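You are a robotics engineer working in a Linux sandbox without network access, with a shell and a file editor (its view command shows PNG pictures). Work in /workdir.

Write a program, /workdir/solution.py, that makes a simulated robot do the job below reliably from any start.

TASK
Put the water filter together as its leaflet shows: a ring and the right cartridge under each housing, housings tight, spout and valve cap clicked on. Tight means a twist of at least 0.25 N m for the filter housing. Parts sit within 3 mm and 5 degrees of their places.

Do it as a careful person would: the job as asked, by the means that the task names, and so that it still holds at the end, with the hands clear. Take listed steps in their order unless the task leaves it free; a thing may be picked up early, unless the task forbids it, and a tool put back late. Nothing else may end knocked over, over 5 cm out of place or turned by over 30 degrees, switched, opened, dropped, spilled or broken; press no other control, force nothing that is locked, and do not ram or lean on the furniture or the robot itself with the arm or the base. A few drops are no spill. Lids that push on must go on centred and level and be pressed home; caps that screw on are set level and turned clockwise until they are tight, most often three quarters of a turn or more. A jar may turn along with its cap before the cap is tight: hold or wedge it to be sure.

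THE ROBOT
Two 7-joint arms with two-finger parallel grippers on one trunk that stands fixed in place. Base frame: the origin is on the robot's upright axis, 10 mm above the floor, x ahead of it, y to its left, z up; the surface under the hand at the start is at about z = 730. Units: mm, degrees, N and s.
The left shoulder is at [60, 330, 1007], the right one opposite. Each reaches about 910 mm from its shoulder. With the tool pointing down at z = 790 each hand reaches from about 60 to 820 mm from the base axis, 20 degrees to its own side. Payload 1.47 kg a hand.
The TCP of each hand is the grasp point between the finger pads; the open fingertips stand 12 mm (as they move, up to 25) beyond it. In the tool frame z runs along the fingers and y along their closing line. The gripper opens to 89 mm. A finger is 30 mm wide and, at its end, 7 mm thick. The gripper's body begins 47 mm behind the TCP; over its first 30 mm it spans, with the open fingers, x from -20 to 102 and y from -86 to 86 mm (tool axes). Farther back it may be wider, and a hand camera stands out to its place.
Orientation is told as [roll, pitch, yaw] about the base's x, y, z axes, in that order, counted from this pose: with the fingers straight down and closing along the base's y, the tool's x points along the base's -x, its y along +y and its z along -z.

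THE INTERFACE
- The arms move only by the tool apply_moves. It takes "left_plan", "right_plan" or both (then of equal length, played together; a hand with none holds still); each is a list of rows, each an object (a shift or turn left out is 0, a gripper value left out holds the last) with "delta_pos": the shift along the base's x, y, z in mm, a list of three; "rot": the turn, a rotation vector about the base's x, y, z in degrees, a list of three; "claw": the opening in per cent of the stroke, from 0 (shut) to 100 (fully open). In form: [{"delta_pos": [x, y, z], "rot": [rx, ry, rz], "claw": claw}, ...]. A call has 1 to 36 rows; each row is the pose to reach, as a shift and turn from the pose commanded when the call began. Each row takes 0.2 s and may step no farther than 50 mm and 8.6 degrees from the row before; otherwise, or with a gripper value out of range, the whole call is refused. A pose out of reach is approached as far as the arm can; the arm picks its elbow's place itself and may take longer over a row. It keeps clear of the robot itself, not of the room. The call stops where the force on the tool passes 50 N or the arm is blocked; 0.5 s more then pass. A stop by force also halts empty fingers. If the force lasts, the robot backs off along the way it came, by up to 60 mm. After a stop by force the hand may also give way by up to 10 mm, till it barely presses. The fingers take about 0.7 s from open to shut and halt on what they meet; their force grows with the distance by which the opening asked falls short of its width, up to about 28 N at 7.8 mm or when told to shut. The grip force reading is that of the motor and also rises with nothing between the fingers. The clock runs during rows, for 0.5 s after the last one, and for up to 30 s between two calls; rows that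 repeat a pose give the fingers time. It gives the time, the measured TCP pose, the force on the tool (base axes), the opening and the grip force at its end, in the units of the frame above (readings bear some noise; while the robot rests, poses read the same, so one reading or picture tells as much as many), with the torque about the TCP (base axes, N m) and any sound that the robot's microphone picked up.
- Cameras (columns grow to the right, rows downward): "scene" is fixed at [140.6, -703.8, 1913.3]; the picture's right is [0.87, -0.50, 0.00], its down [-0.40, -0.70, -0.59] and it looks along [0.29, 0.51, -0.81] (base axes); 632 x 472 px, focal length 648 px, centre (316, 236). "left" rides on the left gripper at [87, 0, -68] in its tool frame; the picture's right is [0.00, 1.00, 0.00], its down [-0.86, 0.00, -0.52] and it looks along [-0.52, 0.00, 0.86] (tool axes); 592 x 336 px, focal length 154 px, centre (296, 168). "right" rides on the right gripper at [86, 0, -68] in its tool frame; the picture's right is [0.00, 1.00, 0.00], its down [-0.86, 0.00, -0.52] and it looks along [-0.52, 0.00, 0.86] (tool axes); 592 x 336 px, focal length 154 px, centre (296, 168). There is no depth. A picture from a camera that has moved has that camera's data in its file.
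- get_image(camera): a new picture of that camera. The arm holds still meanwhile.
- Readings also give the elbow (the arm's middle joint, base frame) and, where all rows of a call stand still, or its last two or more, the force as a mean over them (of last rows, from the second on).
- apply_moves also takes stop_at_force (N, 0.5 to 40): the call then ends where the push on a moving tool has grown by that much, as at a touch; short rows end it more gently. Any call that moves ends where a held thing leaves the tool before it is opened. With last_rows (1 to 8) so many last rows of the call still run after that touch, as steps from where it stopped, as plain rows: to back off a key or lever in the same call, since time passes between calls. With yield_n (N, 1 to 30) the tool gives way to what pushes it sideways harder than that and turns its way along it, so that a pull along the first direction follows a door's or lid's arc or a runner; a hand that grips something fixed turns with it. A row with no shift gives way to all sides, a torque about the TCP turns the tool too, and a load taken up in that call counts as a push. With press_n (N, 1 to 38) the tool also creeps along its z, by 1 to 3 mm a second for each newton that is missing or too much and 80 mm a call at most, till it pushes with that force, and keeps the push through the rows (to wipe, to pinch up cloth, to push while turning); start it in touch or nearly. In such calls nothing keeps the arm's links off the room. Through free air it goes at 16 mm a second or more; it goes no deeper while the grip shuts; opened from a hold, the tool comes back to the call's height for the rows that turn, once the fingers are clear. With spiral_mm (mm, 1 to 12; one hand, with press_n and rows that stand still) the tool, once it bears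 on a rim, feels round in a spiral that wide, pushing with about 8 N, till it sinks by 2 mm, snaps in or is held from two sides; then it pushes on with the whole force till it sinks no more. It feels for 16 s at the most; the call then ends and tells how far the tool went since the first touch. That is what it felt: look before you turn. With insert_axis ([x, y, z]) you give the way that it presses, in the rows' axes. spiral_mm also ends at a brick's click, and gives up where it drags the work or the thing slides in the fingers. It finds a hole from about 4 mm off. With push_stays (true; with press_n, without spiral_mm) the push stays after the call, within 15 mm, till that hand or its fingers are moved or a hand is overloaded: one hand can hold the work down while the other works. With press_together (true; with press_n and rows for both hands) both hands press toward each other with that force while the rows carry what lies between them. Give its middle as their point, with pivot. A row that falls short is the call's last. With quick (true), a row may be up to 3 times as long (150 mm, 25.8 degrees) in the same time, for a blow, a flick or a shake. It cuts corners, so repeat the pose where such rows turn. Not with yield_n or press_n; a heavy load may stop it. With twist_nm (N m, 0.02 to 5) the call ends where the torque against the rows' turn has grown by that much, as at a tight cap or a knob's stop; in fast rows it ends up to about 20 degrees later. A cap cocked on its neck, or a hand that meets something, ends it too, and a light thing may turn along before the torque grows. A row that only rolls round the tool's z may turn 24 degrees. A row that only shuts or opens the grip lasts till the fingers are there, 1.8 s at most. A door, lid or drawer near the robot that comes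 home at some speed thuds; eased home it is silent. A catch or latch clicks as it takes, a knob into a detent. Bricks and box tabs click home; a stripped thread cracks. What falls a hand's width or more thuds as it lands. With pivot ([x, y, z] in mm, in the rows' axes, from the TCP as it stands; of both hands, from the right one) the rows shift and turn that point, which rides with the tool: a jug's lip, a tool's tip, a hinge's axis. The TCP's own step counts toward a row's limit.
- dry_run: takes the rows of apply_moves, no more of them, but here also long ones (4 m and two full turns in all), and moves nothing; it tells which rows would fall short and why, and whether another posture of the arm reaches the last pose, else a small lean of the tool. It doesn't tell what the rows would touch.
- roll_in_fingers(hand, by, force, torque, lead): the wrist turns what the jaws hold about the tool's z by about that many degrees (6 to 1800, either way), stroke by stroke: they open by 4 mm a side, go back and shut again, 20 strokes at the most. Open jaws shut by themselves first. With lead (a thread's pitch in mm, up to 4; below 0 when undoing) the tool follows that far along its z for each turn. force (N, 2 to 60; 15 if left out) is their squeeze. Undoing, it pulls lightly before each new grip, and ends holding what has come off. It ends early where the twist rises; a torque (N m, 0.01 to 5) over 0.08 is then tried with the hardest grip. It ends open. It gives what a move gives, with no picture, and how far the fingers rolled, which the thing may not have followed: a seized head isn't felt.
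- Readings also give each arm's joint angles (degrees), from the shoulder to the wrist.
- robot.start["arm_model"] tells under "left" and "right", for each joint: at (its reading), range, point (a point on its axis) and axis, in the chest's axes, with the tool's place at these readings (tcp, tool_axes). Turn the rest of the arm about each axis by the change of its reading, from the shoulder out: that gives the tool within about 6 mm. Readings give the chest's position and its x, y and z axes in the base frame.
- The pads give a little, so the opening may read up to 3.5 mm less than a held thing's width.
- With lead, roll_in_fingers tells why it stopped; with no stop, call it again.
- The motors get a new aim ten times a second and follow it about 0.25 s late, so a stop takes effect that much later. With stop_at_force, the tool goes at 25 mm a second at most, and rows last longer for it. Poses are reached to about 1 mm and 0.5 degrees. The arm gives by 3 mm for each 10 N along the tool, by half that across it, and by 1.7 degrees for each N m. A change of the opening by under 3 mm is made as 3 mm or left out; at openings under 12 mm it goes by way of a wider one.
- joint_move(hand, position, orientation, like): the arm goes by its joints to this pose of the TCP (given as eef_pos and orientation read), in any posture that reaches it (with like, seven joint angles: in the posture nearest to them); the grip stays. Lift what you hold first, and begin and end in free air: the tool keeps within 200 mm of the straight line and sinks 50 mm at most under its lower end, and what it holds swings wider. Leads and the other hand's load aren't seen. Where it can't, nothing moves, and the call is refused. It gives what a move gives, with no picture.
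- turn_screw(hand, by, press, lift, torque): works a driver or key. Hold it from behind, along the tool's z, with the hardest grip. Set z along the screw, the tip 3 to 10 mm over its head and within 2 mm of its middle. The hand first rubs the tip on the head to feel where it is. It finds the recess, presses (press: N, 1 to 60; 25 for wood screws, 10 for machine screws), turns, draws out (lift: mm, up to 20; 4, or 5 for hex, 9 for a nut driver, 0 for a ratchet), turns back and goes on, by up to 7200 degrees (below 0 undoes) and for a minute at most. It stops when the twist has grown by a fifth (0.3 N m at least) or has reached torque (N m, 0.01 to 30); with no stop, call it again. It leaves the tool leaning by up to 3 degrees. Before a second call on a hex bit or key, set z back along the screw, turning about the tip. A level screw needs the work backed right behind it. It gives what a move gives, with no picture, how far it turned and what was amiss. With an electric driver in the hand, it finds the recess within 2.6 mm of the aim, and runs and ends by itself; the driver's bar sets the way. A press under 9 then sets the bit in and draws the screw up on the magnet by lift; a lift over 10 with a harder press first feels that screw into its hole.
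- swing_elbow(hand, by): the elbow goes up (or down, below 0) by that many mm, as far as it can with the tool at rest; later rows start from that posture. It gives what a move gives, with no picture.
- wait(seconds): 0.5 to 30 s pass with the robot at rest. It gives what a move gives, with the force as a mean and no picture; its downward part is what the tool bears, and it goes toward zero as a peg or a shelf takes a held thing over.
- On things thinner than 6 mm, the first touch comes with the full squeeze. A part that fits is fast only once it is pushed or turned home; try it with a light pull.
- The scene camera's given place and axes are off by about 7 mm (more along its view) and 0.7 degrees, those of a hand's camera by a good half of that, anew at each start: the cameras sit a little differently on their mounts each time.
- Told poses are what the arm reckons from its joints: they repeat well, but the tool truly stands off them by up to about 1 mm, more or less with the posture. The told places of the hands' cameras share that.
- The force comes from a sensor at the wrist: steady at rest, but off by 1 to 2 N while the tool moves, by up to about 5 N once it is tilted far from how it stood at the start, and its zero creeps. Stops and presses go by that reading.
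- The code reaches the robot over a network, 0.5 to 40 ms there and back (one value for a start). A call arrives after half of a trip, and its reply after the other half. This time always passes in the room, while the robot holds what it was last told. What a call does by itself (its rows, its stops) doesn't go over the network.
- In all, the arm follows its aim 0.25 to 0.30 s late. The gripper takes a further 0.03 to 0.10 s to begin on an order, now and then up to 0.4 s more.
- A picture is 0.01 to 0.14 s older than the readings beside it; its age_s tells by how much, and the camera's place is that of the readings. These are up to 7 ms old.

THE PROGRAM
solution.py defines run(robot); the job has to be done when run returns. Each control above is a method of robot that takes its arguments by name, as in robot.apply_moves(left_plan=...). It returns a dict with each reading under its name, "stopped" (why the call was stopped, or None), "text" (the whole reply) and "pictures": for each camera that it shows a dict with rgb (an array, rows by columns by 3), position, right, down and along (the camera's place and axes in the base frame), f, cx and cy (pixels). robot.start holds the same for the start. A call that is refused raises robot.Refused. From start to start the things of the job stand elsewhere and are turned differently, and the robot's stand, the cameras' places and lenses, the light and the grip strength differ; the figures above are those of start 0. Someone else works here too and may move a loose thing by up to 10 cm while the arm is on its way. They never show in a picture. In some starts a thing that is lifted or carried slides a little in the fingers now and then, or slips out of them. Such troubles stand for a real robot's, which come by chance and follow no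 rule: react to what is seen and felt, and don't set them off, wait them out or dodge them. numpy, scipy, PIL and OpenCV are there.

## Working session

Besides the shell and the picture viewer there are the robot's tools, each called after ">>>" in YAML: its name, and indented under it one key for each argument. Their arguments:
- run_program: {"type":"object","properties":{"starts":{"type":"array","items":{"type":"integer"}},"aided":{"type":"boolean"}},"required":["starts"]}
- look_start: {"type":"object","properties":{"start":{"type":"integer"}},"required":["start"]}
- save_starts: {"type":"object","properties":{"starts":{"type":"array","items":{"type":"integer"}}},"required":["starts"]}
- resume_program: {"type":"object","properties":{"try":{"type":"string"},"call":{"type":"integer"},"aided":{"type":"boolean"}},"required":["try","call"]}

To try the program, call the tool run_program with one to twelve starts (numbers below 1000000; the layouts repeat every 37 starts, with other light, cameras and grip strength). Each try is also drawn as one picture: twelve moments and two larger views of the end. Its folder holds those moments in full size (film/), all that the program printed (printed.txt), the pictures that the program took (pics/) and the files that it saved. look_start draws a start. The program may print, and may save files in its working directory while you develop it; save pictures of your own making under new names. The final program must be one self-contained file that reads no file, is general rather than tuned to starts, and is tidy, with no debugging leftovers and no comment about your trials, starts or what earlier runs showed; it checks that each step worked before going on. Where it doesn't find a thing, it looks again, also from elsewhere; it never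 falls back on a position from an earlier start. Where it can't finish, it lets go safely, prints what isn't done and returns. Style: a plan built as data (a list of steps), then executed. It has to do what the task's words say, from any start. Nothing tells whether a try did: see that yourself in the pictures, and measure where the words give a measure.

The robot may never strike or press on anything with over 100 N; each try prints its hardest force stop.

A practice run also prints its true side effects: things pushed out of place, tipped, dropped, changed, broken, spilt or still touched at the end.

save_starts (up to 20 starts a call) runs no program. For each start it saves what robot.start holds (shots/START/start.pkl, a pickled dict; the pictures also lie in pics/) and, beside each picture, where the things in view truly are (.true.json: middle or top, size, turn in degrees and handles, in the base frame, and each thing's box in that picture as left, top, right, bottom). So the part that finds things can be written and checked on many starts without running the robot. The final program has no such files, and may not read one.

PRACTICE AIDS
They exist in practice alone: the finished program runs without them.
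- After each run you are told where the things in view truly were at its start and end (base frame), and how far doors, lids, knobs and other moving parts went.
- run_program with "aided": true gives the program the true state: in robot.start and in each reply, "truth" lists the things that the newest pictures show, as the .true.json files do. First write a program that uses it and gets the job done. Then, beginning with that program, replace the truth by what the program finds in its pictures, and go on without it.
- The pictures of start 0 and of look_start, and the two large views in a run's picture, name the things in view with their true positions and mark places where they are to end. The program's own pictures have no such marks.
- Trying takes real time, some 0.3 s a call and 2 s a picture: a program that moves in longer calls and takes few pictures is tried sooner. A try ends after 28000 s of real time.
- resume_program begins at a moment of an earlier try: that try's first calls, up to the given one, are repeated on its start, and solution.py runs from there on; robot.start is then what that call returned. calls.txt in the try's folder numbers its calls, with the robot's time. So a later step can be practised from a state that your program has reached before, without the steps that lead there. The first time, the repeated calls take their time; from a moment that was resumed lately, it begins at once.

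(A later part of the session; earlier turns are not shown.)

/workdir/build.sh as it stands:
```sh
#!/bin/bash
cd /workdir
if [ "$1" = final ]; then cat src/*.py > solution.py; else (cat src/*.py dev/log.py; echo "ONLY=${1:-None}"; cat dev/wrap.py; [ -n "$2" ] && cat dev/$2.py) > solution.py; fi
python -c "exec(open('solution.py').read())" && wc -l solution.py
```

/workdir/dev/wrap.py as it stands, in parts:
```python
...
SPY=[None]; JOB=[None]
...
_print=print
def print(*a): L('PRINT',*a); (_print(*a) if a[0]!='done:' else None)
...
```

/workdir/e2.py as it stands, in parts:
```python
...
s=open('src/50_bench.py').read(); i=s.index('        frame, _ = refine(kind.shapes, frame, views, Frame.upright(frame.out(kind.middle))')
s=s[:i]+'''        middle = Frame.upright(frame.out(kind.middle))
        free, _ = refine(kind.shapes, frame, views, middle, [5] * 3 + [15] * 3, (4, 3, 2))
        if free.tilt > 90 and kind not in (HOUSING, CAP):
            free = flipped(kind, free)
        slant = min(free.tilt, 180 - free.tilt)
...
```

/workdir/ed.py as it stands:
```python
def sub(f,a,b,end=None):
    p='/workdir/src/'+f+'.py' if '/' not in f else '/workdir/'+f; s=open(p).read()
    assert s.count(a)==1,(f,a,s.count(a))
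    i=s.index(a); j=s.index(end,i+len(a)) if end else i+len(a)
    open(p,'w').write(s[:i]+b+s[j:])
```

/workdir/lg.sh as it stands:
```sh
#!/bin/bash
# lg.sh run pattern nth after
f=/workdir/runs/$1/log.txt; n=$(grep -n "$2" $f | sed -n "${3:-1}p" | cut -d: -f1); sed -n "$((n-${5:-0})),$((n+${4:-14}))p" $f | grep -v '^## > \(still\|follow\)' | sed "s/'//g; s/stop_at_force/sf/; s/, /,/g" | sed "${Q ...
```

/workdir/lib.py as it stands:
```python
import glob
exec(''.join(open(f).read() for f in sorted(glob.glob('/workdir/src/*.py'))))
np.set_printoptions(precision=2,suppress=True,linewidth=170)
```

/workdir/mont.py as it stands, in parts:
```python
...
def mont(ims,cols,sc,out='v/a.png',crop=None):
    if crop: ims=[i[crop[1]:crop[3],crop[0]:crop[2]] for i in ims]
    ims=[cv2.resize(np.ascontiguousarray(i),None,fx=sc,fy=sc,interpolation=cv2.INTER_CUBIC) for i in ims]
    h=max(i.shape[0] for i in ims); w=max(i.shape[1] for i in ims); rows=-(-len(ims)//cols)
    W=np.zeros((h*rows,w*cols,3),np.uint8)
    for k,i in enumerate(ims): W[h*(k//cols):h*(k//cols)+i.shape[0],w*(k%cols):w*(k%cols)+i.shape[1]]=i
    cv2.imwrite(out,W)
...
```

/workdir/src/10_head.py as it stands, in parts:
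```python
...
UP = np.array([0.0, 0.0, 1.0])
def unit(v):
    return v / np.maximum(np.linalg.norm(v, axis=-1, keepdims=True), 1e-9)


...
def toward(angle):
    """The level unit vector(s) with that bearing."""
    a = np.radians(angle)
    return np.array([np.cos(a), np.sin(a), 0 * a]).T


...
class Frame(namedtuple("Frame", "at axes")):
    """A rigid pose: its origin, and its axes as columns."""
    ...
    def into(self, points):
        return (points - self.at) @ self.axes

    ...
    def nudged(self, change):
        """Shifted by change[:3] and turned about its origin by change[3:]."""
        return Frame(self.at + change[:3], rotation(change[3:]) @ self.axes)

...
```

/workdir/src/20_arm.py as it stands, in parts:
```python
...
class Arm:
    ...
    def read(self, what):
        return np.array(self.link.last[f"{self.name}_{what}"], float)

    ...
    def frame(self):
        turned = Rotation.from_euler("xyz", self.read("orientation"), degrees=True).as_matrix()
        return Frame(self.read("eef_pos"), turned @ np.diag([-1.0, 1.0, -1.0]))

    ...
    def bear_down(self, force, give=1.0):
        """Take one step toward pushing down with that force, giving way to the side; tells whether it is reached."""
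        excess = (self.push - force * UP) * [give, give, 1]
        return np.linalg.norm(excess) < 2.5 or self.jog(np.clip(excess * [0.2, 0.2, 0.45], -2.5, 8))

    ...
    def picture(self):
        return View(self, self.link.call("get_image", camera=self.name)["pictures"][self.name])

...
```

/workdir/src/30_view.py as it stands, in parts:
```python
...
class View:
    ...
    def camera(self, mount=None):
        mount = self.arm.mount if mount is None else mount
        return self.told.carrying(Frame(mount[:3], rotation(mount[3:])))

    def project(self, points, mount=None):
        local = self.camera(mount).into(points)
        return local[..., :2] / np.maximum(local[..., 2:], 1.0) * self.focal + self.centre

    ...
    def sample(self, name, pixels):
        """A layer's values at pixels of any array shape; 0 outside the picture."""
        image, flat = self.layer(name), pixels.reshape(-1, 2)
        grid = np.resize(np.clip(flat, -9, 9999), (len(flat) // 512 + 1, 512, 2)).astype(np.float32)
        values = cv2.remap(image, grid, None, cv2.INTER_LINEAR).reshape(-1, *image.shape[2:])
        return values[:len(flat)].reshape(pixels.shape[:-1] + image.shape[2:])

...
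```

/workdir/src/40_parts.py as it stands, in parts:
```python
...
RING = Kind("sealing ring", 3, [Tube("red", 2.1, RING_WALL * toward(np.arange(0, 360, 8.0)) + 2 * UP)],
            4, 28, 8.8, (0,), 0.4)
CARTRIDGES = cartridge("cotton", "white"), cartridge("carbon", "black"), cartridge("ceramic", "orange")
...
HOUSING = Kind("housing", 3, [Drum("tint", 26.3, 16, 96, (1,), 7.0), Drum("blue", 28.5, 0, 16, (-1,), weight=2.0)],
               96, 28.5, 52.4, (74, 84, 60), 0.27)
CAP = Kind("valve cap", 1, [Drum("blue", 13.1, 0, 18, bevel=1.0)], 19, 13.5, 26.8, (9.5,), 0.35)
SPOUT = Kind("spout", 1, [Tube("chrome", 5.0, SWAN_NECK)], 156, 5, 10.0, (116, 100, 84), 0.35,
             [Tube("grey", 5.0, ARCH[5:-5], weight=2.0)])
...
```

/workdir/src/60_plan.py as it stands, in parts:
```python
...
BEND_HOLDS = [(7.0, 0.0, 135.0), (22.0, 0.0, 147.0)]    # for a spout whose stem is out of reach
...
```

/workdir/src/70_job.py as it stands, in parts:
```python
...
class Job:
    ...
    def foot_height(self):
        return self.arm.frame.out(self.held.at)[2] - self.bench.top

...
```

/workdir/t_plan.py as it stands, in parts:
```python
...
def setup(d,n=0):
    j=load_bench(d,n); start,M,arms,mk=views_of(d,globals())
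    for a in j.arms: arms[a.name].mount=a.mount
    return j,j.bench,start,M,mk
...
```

View /workdir/v/a.png

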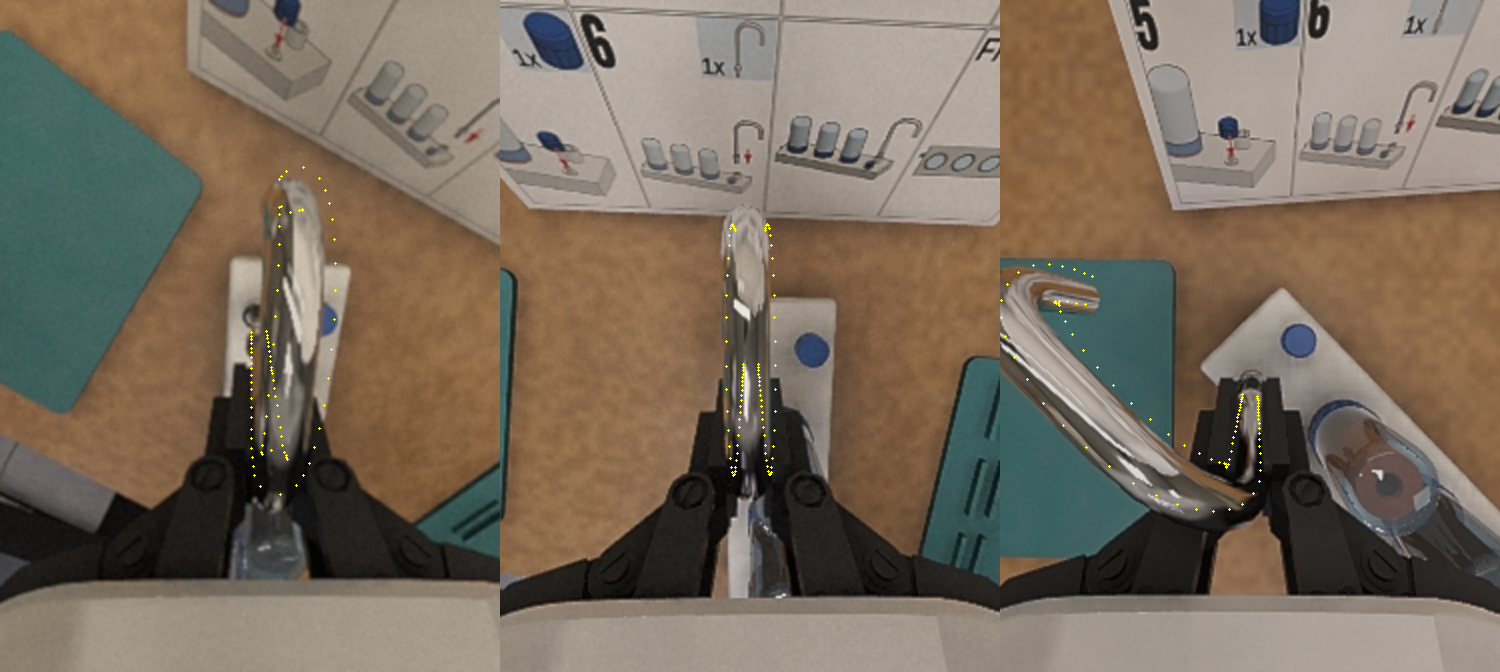

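```bash
cd /workdir && cat > e1.py <<'E'
from ed import sub
sub('70_job', '''# Heights over the bench of a part's foot: over its seat, where it meets it, where it comes to rest, and when fastened.
''', '''# Heights over the bench of a part's foot: over its seat, where it meets it, where it is surely in, where it comes
# to rest, and when fastened.
Depths = namedtuple("Depths", "hover entry engaged rest home")
DEPTHS = {RING: Depths(70, 50, 54, 50, 32), HOUSING: Depths(156, 124, 45.3, 42.3, 36),
          CAP: Depths(68, 46, 41.5, 36.5, 35.5), SPOUT: Depths(88, 50, 39.5, 35, 33),
          **dict.fromkeys(CARTRIDGES, Depths(88, 56, 38, 32, 32))}

''', 'Step = namedtuple')
sub('70_job', '''        arm, rest = self.arm, DEPTHS[step.kind].rest
        while True:
            left = self.foot_height() - rest
''', '''        arm, depths = self.arm, DEPTHS[step.kind]
        while True:
            left = self.foot_height() - depths.rest
''')
sub('70_job', 'if self.foot_height() < rest + 3 or arm.bear_down(8):', 'if self.foot_height() < depths.engaged or arm.bear_down(8):')
sub('70_job', '''            if not rest + 3 < self.foot_height() < met - 2:
                return self.foot_height() <= rest + 3
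''', '''            if not depths.engaged < self.foot_height() < met - 2:
                return self.foot_height() <= depths.engaged
''')
sub('70_job', 'seated = self.foot_height() < entry + 4', 'seated = self.foot_height() < DEPTHS[RING].engaged')
E
python e1.py; cat > dev/d2.py <<'E'
_grips=grips
def grips(bench,part):
    for key,pose in _grips(bench,part):
        if part.kind is SPOUT and key[2]==135: key=(-6,)+key[1:]
        yield key,pose
_pick=Job.pick
def pick(s,part,carry):
    e=6 if int(s.bench.base.at[0]*10)%2 else -6
    _pick(s,part,carry._replace(pick=carry.pick._replace(turn=carry.pick.turn+e)))
    s.arm.picture(); t=[t for t in SPY[0].truth if 'spout' in t['name']][0]
    _print('hold',s.held.into(np.zeros(3)),'lean',carry.pick.lean,'err',e,'spout-hand yaw %.1f'%((t['yaw']-s.arm.pose.turn+90)%180-90),'gap',s.arm.gap,'tilt',t['tilt'])
Job.pick=pick
_sl=Job.sight_load
def sl(s):
    v=_sl(s); t=[t for t in SPY[0].truth if 'spout' in t['name']][0]
    _print('  over seat: spout-hand yaw %.1f'%((t['yaw']-s.arm.pose.turn+90)%180-90),'tilt',t['tilt']); return v
Job.sight_load=sl
E
./build.sh "[10]" d2
```

```text
2144 solution.py
```

>>> run_program:
  starts: [49,55,63,43]
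  aided: true

```text
start 49: the program ran to its end; ended at 141 s after 81 calls; force stops 0; side effects: none; picture: runs/027_start49/film.png
truly, at the start (base frame, mm): filter base middle [588.0, -115.0, 771.0], turned 72.0 degrees; cotton cartridge middle [627.0, 101.0, 797.0], turned -4.0 degrees; carbon cartridge middle [736.0, 121.0, 797.0], turned -91.0 degrees; ceramic cartridge middle [524.0, 134.0, 797.0], turned 168.0 degrees; sealing ring middle [546.0, -380.0, 761.0], turned -91.0 degrees; sealing ring middle [636.0, -382.0, 761.0], turned -91.0 degrees; sealing ring middle [726.0, -384.0, 761.0], turned -91.0 degrees; filter housing middle [558.0, 210.0, 799.0], turned -91.0 degrees; filter housing middle [648.0, 208.0, 799.0], turned -91.0 degrees; filter housing middle [738.0, 206.0, 799.0], turned -91.0 degrees; swan-neck spout middle [687.0, -468.0, 829.0], turned 179.0 degrees; valve cap middle [466.0, -381.0, 753.0], turned 179.0 degrees; cartridge board middle [647.0, 168.0, 747.0], turned -91.0 degrees; seal board middle [635.0, -422.0, 757.0], turned -91.0 degrees
truly, at the end (base frame, mm): filter base middle [588.0, -115.0, 771.0], turned 72.0 degrees; cotton cartridge middle [627.0, 101.0, 797.0], turned -4.0 degrees; carbon cartridge middle [736.0, 121.0, 797.0], turned -91.0 degrees; ceramic cartridge middle [524.0, 134.0, 797.0], turned 168.0 degrees; sealing ring middle [545.0, -380.0, 761.0], turned -91.0 degrees; sealing ring middle [635.0, -381.0, 761.0], turned -91.0 degrees; sealing ring middle [725.0, -383.0, 761.0], turned -91.0 degrees; filter housing middle [558.0, 210.0, 799.0], turned -91.0 degrees; filter housing middle [648.0, 208.0, 799.0], turned -91.0 degrees; filter housing middle [738.0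, 206.0, 799.0], turned -91.0 degrees; swan-neck spout middle [613.0, 55.0, 854.0], turned 78.0 degrees; valve cap middle [466.0, -381.0, 753.0], turned 179.0 degrees; seal board middle [634.0, -421.0, 757.0], turned -91.0 degrees
hold [  6.9   0.8 134.7] lean 0 err 6 spout-hand yaw 2.0 gap 10.0 tilt 1
  over seat: spout-hand yaw 1.5 tilt 1

start 55: the program ran to its end; ended at 195 s after 118 calls; force stops 0; side effects: none; picture: runs/027_start55/film.png
truly, at the start (base frame, mm): filter base middle [632.0, 6.0, 767.0], turned -31.0 degrees; cotton cartridge middle [652.0, 203.0, 793.0], turned 103.0 degrees; carbon cartridge middle [756.0, 215.0, 793.0], turned -93.0 degrees; ceramic cartridge middle [493.0, 210.0, 785.0], turned -175.0 degrees; sealing ring middle [545.0, -298.0, 757.0], turned -96.0 degrees; sealing ring middle [635.0, -307.0, 757.0], turned -96.0 degrees; sealing ring middle [724.0, -317.0, 757.0], turned -96.0 degrees; filter housing middle [580.0, 308.0, 795.0], turned -93.0 degrees; filter housing middle [670.0, 304.0, 795.0], turned -93.0 degrees; filter housing middle [760.0, 300.0, 795.0], turned -93.0 degrees; swan-neck spout middle [678.0, -397.0, 825.0], turned 174.0 degrees; valve cap middle [458.0, -336.0, 749.0], turned 102.0 degrees; seal board middle [631.0, -347.0, 753.0], turned -96.0 degrees; cartridge board middle [668.0, 264.0, 743.0], turned -93.0 degrees
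truly, at the end (base frame, mm): filter base middle [632.0, 6.0, 767.0], turned -31.0 degrees; cotton cartridge middle [652.0, 203.0, 793.0], turned 103.0 degrees; carbon cartridge middle [756.0, 215.0, 793.0], turned -93.0 degrees; ceramic cartridge middle [493.0, 210.0, 785.0], turned -175.0 degrees; sealing ring middle [543.0, -297.0, 757.0], turned -96.0 degrees; sealing ring middle [633.0, -307.0, 757.0], turned -96.0 degrees; sealing ring middle [722.0, -317.0, 757.0], turned -96.0 degrees; filter housing middle [580.0, 308.0, 795.0], turned -93.0 degrees; filter housing middle [670.0, 304.0, 795.0], turned -93.0 degrees; filter housing middle [760.0, 300.0, 795.0], turned -93.0 degrees; swan-neck spout middle [789.0, -61.0, 850.0], turned -36.0 degrees; valve cap middle [458.0, -336.0, 749.0], turned 102.0 degrees; seal board middle [628.0, -347.0, 753.0], turned -96.0 degrees
hold [ 0.  -0.5 84.1] lean 42 err 6 spout-hand yaw 84.6 gap 9.9 tilt 1
  over seat: spout-hand yaw 84.2 tilt 1
hold [  7.1  -0.6 135.4] lean 42 err -6 spout-hand yaw -1.3 gap 9.5 tilt 1
  over seat: spout-hand yaw -1.4 tilt 1

start 63: the program ran to its end; ended at 140 s after 74 calls; force stops 0; side effects: none; picture: runs/027_start63/film.png
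truly, at the start (base frame, mm): filter base middle [466.0, 139.0, 759.0], turned -29.0 degrees; cotton cartridge middle [447.0, 352.0, 785.0], turned -83.0 degrees; carbon cartridge middle [536.0, 364.0, 785.0], turned -83.0 degrees; ceramic cartridge middle [343.0, 334.0, 785.0], turned 42.0 degrees; sealing ring middle [413.0, -161.0, 749.0], turned -83.0 degrees; sealing ring middle [502.0, -150.0, 749.0], turned -83.0 degrees; sealing ring middle [592.0, -139.0, 749.0], turned -83.0 degrees; filter housing middle [347.0, 426.0, 787.0], turned -83.0 degrees; filter housing middle [436.0, 437.0, 787.0], turned -83.0 degrees; filter housing middle [526.0, 448.0, 787.0], turned -83.0 degrees; swan-neck spout middle [565.0, -228.0, 816.0], turned -173.0 degrees; valve cap middle [429.0, -308.0, 740.0], turned -81.0 degrees; seal board middle [507.0, -190.0, 745.0], turned -83.0 degrees; cartridge board middle [441.0, 397.0, 735.0], turned -83.0 degrees; filter leaflet middle [748.0, 223.0, 863.0], turned -84.0 degrees
truly, at the end (base frame, mm): filter base middle [466.0, 139.0, 759.0], turned -29.0 degrees; carbon cartridge middle [536.0, 364.0, 785.0], turned -83.0 degrees; ceramic cartridge middle [343.0, 334.0, 785.0], turned 42.0 degrees; sealing ring middle [413.0, -161.0, 749.0], turned -83.0 degrees; sealing ring middle [502.0, -150.0, 749.0], turned -83.0 degrees; sealing ring middle [591.0, -140.0, 749.0], turned -83.0 degrees; filter housing middle [526.0, 448.0, 787.0], turned -83.0 degrees; swan-neck spout middle [626.0, 78.0, 841.0], turned -34.0 degrees; valve cap middle [429.0, -308.0, 740.0], turned -81.0 degrees; cartridge board middle [441.0, 397.0, 735.0], turned -83.0 degrees; thumb nut middle [520.0, 664.0, 746.0], turned -83.0 degrees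; peg middle [503.0, 716.0, 772.0], turned -83.0 degrees; seal board middle [507.0, -190.0, 745.0], turned -83.0 degrees; slotted hanger middle [644.0, 597.0, 755.0], turned 7.0 degrees; thumb nut middle [589.0, 672.0, 746.0], turned -83.0 degrees; peg middle [565.0, 724.0, 772.0], turned -83.0 degrees
hold [  6.4  -0.7 135.3] lean -15 err -6 spout-hand yaw 0.1 gap 10.0 tilt 1
  over seat: spout-hand yaw -0.2 tilt 0

start 43: the program ran to its end; ended at 147 s after 79 calls; force stops 0; side effects: none; picture: runs/027_start43/film.png
truly, at the start (base frame, mm): filter base middle [596.0, -218.0, 769.0], turned -30.0 degrees; cotton cartridge middle [692.0, 105.0, 795.0], turned -100.0 degrees; carbon cartridge middle [776.0, 70.0, 795.0], turned -144.0 degrees; ceramic cartridge middle [582.0, 103.0, 795.0], turned 9.0 degrees; sealing ring middle [474.0, -372.0, 759.0], turned -105.0 degrees; sealing ring middle [561.0, -395.0, 759.0], turned -105.0 degrees; sealing ring middle [647.0, -418.0, 759.0], turned -105.0 degrees; filter housing middle [617.0, 204.0, 797.0], turned -100.0 degrees; filter housing middle [706.0, 189.0, 797.0], turned -100.0 degrees; filter housing middle [795.0, 174.0, 797.0], turned -100.0 degrees; swan-neck spout middle [590.0, -491.0, 827.0], turned 165.0 degrees; valve cap middle [393.0, -369.0, 751.0], turned -161.0 degrees; seal board middle [550.0, -434.0, 755.0], turned -105.0 degrees
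truly, at the end (base frame, mm): filter base middle [596.0, -218.0, 769.0], turned -30.0 degrees; cotton cartridge middle [692.0, 105.0, 795.0], turned -100.0 degrees; carbon cartridge middle [776.0, 70.0, 795.0], turned -144.0 degrees; ceramic cartridge middle [582.0, 103.0, 795.0], turned 9.0 degrees; sealing ring middle [473.0, -372.0, 759.0], turned -105.0 degrees; sealing ring middle [560.0, -395.0, 759.0], turned -105.0 degrees; sealing ring middle [647.0, -419.0, 759.0], turned -105.0 degrees; filter housing middle [617.0, 204.0, 797.0], turned -100.0 degrees; filter housing middle [706.0, 189.0, 797.0], turned -100.0 degrees; filter housing middle [795.0, 174.0, 797.0], turned -100.0 degrees; swan-neck spout middle [755.0, -283.0, 852.0], turned -36.0 degrees; valve cap middle [393.0, -369.0, 751.0], turned -161.0 degrees; seal board middle [549.0, -434.0, 755.0], turned -105.0 degrees
hold [  6.3  -0.6 135.2] lean 0 err -6 spout-hand yaw 0.1 gap 9.9 tilt 1
  over seat: spout-hand yaw -0.4 tilt 1
```

```bash
cd /workdir && export OMP_NUM_THREADS=1 && cat > e1.py <<'E'
from ed import sub
sub('60_plan', '''BEND_HOLDS = [(7.0, 0.0, 135.0), (22.0, 0.0, 147.0)]    # for a spout whose stem is out of reach
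''', '''BEND_HOLDS = [(7, 0, 135), (22, 0, 147)]            # here the flat pads turn the spout's arch into their plane
''')
sub('60_plan', '(holds + BEND_HOLDS, (0, 2, 4, 12, 14))', '(holds + BEND_HOLDS, (8, 7, 8, 0, 11))')
sub('60_plan', '''def between_pads(kind, held, gap):''', '''def is_on_bend(spout, point):
    return spout.into(point)[2] > 125


def between_pads(kind, held, gap):''')
sub('60_plan', '''    return held.nudged([0, -held.at[1], 0, *np.degrees(''', '''    if kind is SPOUT and is_on_bend(held, np.zeros(3)):
        across, axis = np.array([0, np.sign(held.axes[1, 1]), 0]), unit(held.axis * [1, 0, 1])
        return Frame(held.at * [1, 0, 1], np.column_stack([np.cross(across, axis), across, axis]))
    return held.nudged([0, -held.at[1], 0, *np.degrees(''')
sub('60_plan', 'by_stem = abs(spout.frame.axes[:, 0] @ carry.pick.frame.axes[:, 1]) > 0.1', 'by_stem = not is_on_bend(spout.frame, carry.pick.at)')
E
python e1.py; ./build.sh; for s in 49 55 63 43; do W=120 ./lg.sh 027_start$s '> push_home' 1 22 1 | grep -B30 snap | sed -n '1p;3p;$p' ; done; python t_plan.py $(cat layouts.txt) | sed 's/ .*|val[^|]*|/ /' | tr '\n' ';'
```

```text
2134 solution.py
## < insert foot 34.3
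60 t115 r 2  -> [605.4,29.9,912.7] [0.1,-0.8,78.5] F[1.3,-0.1,3.7] Tz0.01 g10.0/27.8 
70 t125 r 2  -> [606.3,31.4,905.0] [-0.3,-1.8,78.5] F[0.6,0.0,22.7] Tz-0.03 g10.0/28.3 [heard: snap]
## < insert foot 36.5
91 t158 r 2  -> [767.1,-45.0,909.4] [0.0,43.4,144.3] F[1.0,-0.3,-0.3] Tz-0.05 g9.5/27.4 
103 t170 r 2  -> [769.2,-46.4,906.8] [-1.8,44.5,143.4] F[-1.2,-2.6,27.8] Tz0.07 g9.5/28.0 [heard: snap]
## < insert foot 33.8
60 t117 r 2  -> [601.1,94.2,898.5] [0.0,-15.1,-34.3] F[0.3,0.3,3.3] Tz-0.01 g10.0/28.1 
65 t122 r 2  -> [601.8,94.0,897.2] [0.3,-15.0,-34.4] F[-0.7,-0.9,17.3] Tz0.03 g10.0/28.4 [heard: snap]
## < insert foot 34.4
60 t121 r 2  -> [732.1,-265.5,909.1] [0.0,-1.4,-35.2] F[-1.5,0.1,3.3] Tz0.01 g9.9/28.5 
69 t130 r 2  -> [731.6,-265.4,907.8] [0.6,-1.9,-35.2] F[-4.8,-1.2,28.6] Tz0.08 g9.9/28.0 [heard: snap]
Still running in the background as job /tmp/bash_jobs.1000/4f0a82d2ab54 (pid 11216).
```

```bash
tail -n 1 /tmp/bash_jobs.1000/4f0a82d2ab54/stdout | sed 's/start//g; s/spo //g'
```

```text
0 R10 15 psi-180 h135;1 R0 15 psi-180 h135;2 R42 9 psi-75 h100;3 R0 15 psi-180 h135;4 R20 14 psi-180 h135;5 R42>42rest 8 psi-75 h100|L0 15 psi0 h135;6 R0 13 psi-180 h135;7 R0 14 psi-180 h135;8 R0 15 psi-180 h135;9 R42 9 psi-75 h100;10 R42>42rest 6 psi-90 h84|R10 15 psi0 h135;11 R0 13 psi-180 h135;12 R0 13 psi180 h135;13 R10 15 psi-180 h135;14 R0 15 psi180 h135;15 R0 15 psi-180 h135;16 R0 14 psi-180 h135;17 R30>29rest 12 psi-180 h135|L10 13 psi0 h135;18 R42 6 psi-90 h84;19 R0 15 psi-180 h135;20 R42 7 psi90 h84;21 R-15 9 psi165 h100;22 R0 15 psi-180 h135;23 R0 15 psi-180 h135;24 R0 15 psi-180 h135;25 R0 15 psi180 h135;26 R-15 13 psi-180 h135;27 R0 15 psi-180 h135;28 R0 15 psi-180 h135;29 R0 15 psi-180 h135;30 R0 14 psi-180 h135;31 R0 15 psi180 h135;32 R10 15 psi-180 h135;33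 R0 15 psi-180 h135;34 R42>42rest 9 psi-90 h84|L0 15 psi0 h135;35 R20>19rest 13 psi180 h135|R30 9 psi45 h100;36 R-42 9 psi105 h100;
```

```bash
cd /workdir && export OMP_NUM_THREADS=1 && cat > t_lf.py <<'E'
from t_plan import *; from mont import mont
ims=[]
for d in open('layouts.txt').read().split():
    d=d.split('/')[-1]; j,b,start,M,mk=setup(d)
    T=[t for m in M for t in m['truth'] or [] if 'leaflet' in t['name']]
    if not T: print(d,'none'); continue
    t=T[0]
    if not ims: print(t)
    c=np.array(t['centre']); r=toward(t['yaw']); n=toward(t['yaw']-90); a=np.radians(20); u=UP*np.cos(a)-n*np.sin(a); nn=np.cross(r,u)
    P=c+np.arange(-190,190,1.6)[None,:,None]*r+np.arange(140,-140,-1.6)[:,None,None]*u
    best=(0,None)
    for m in M:
        e=np.array(m['pic']['position'])-c
        q=abs(unit(e)@nn)/(e@e)
        if q<best[0]: continue
        v=mk(m); px=v.project(P); w=(v.sample('open',px)*(v.camera().into(P)[...,2]>10))[:100].mean()
        if q*w**6>best[0]: best=(q*w**6,v.sample('rgb',px))
    if best[1] is not None: ims.append(np.clip(best[1]*1.3,0,255).astype(np.uint8)[...,::-1])
mont(ims,7,1)
E
python t_lf.py
```

```text
{'name': 'filter leaflet', 'centre': [879.0, -4.0, 863.0], 'size': [420.0, 193.0, 265.0], 'yaw': -80.0, 'tilt': 0, 'foot_top_z': [730.0, 996.0]}
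```

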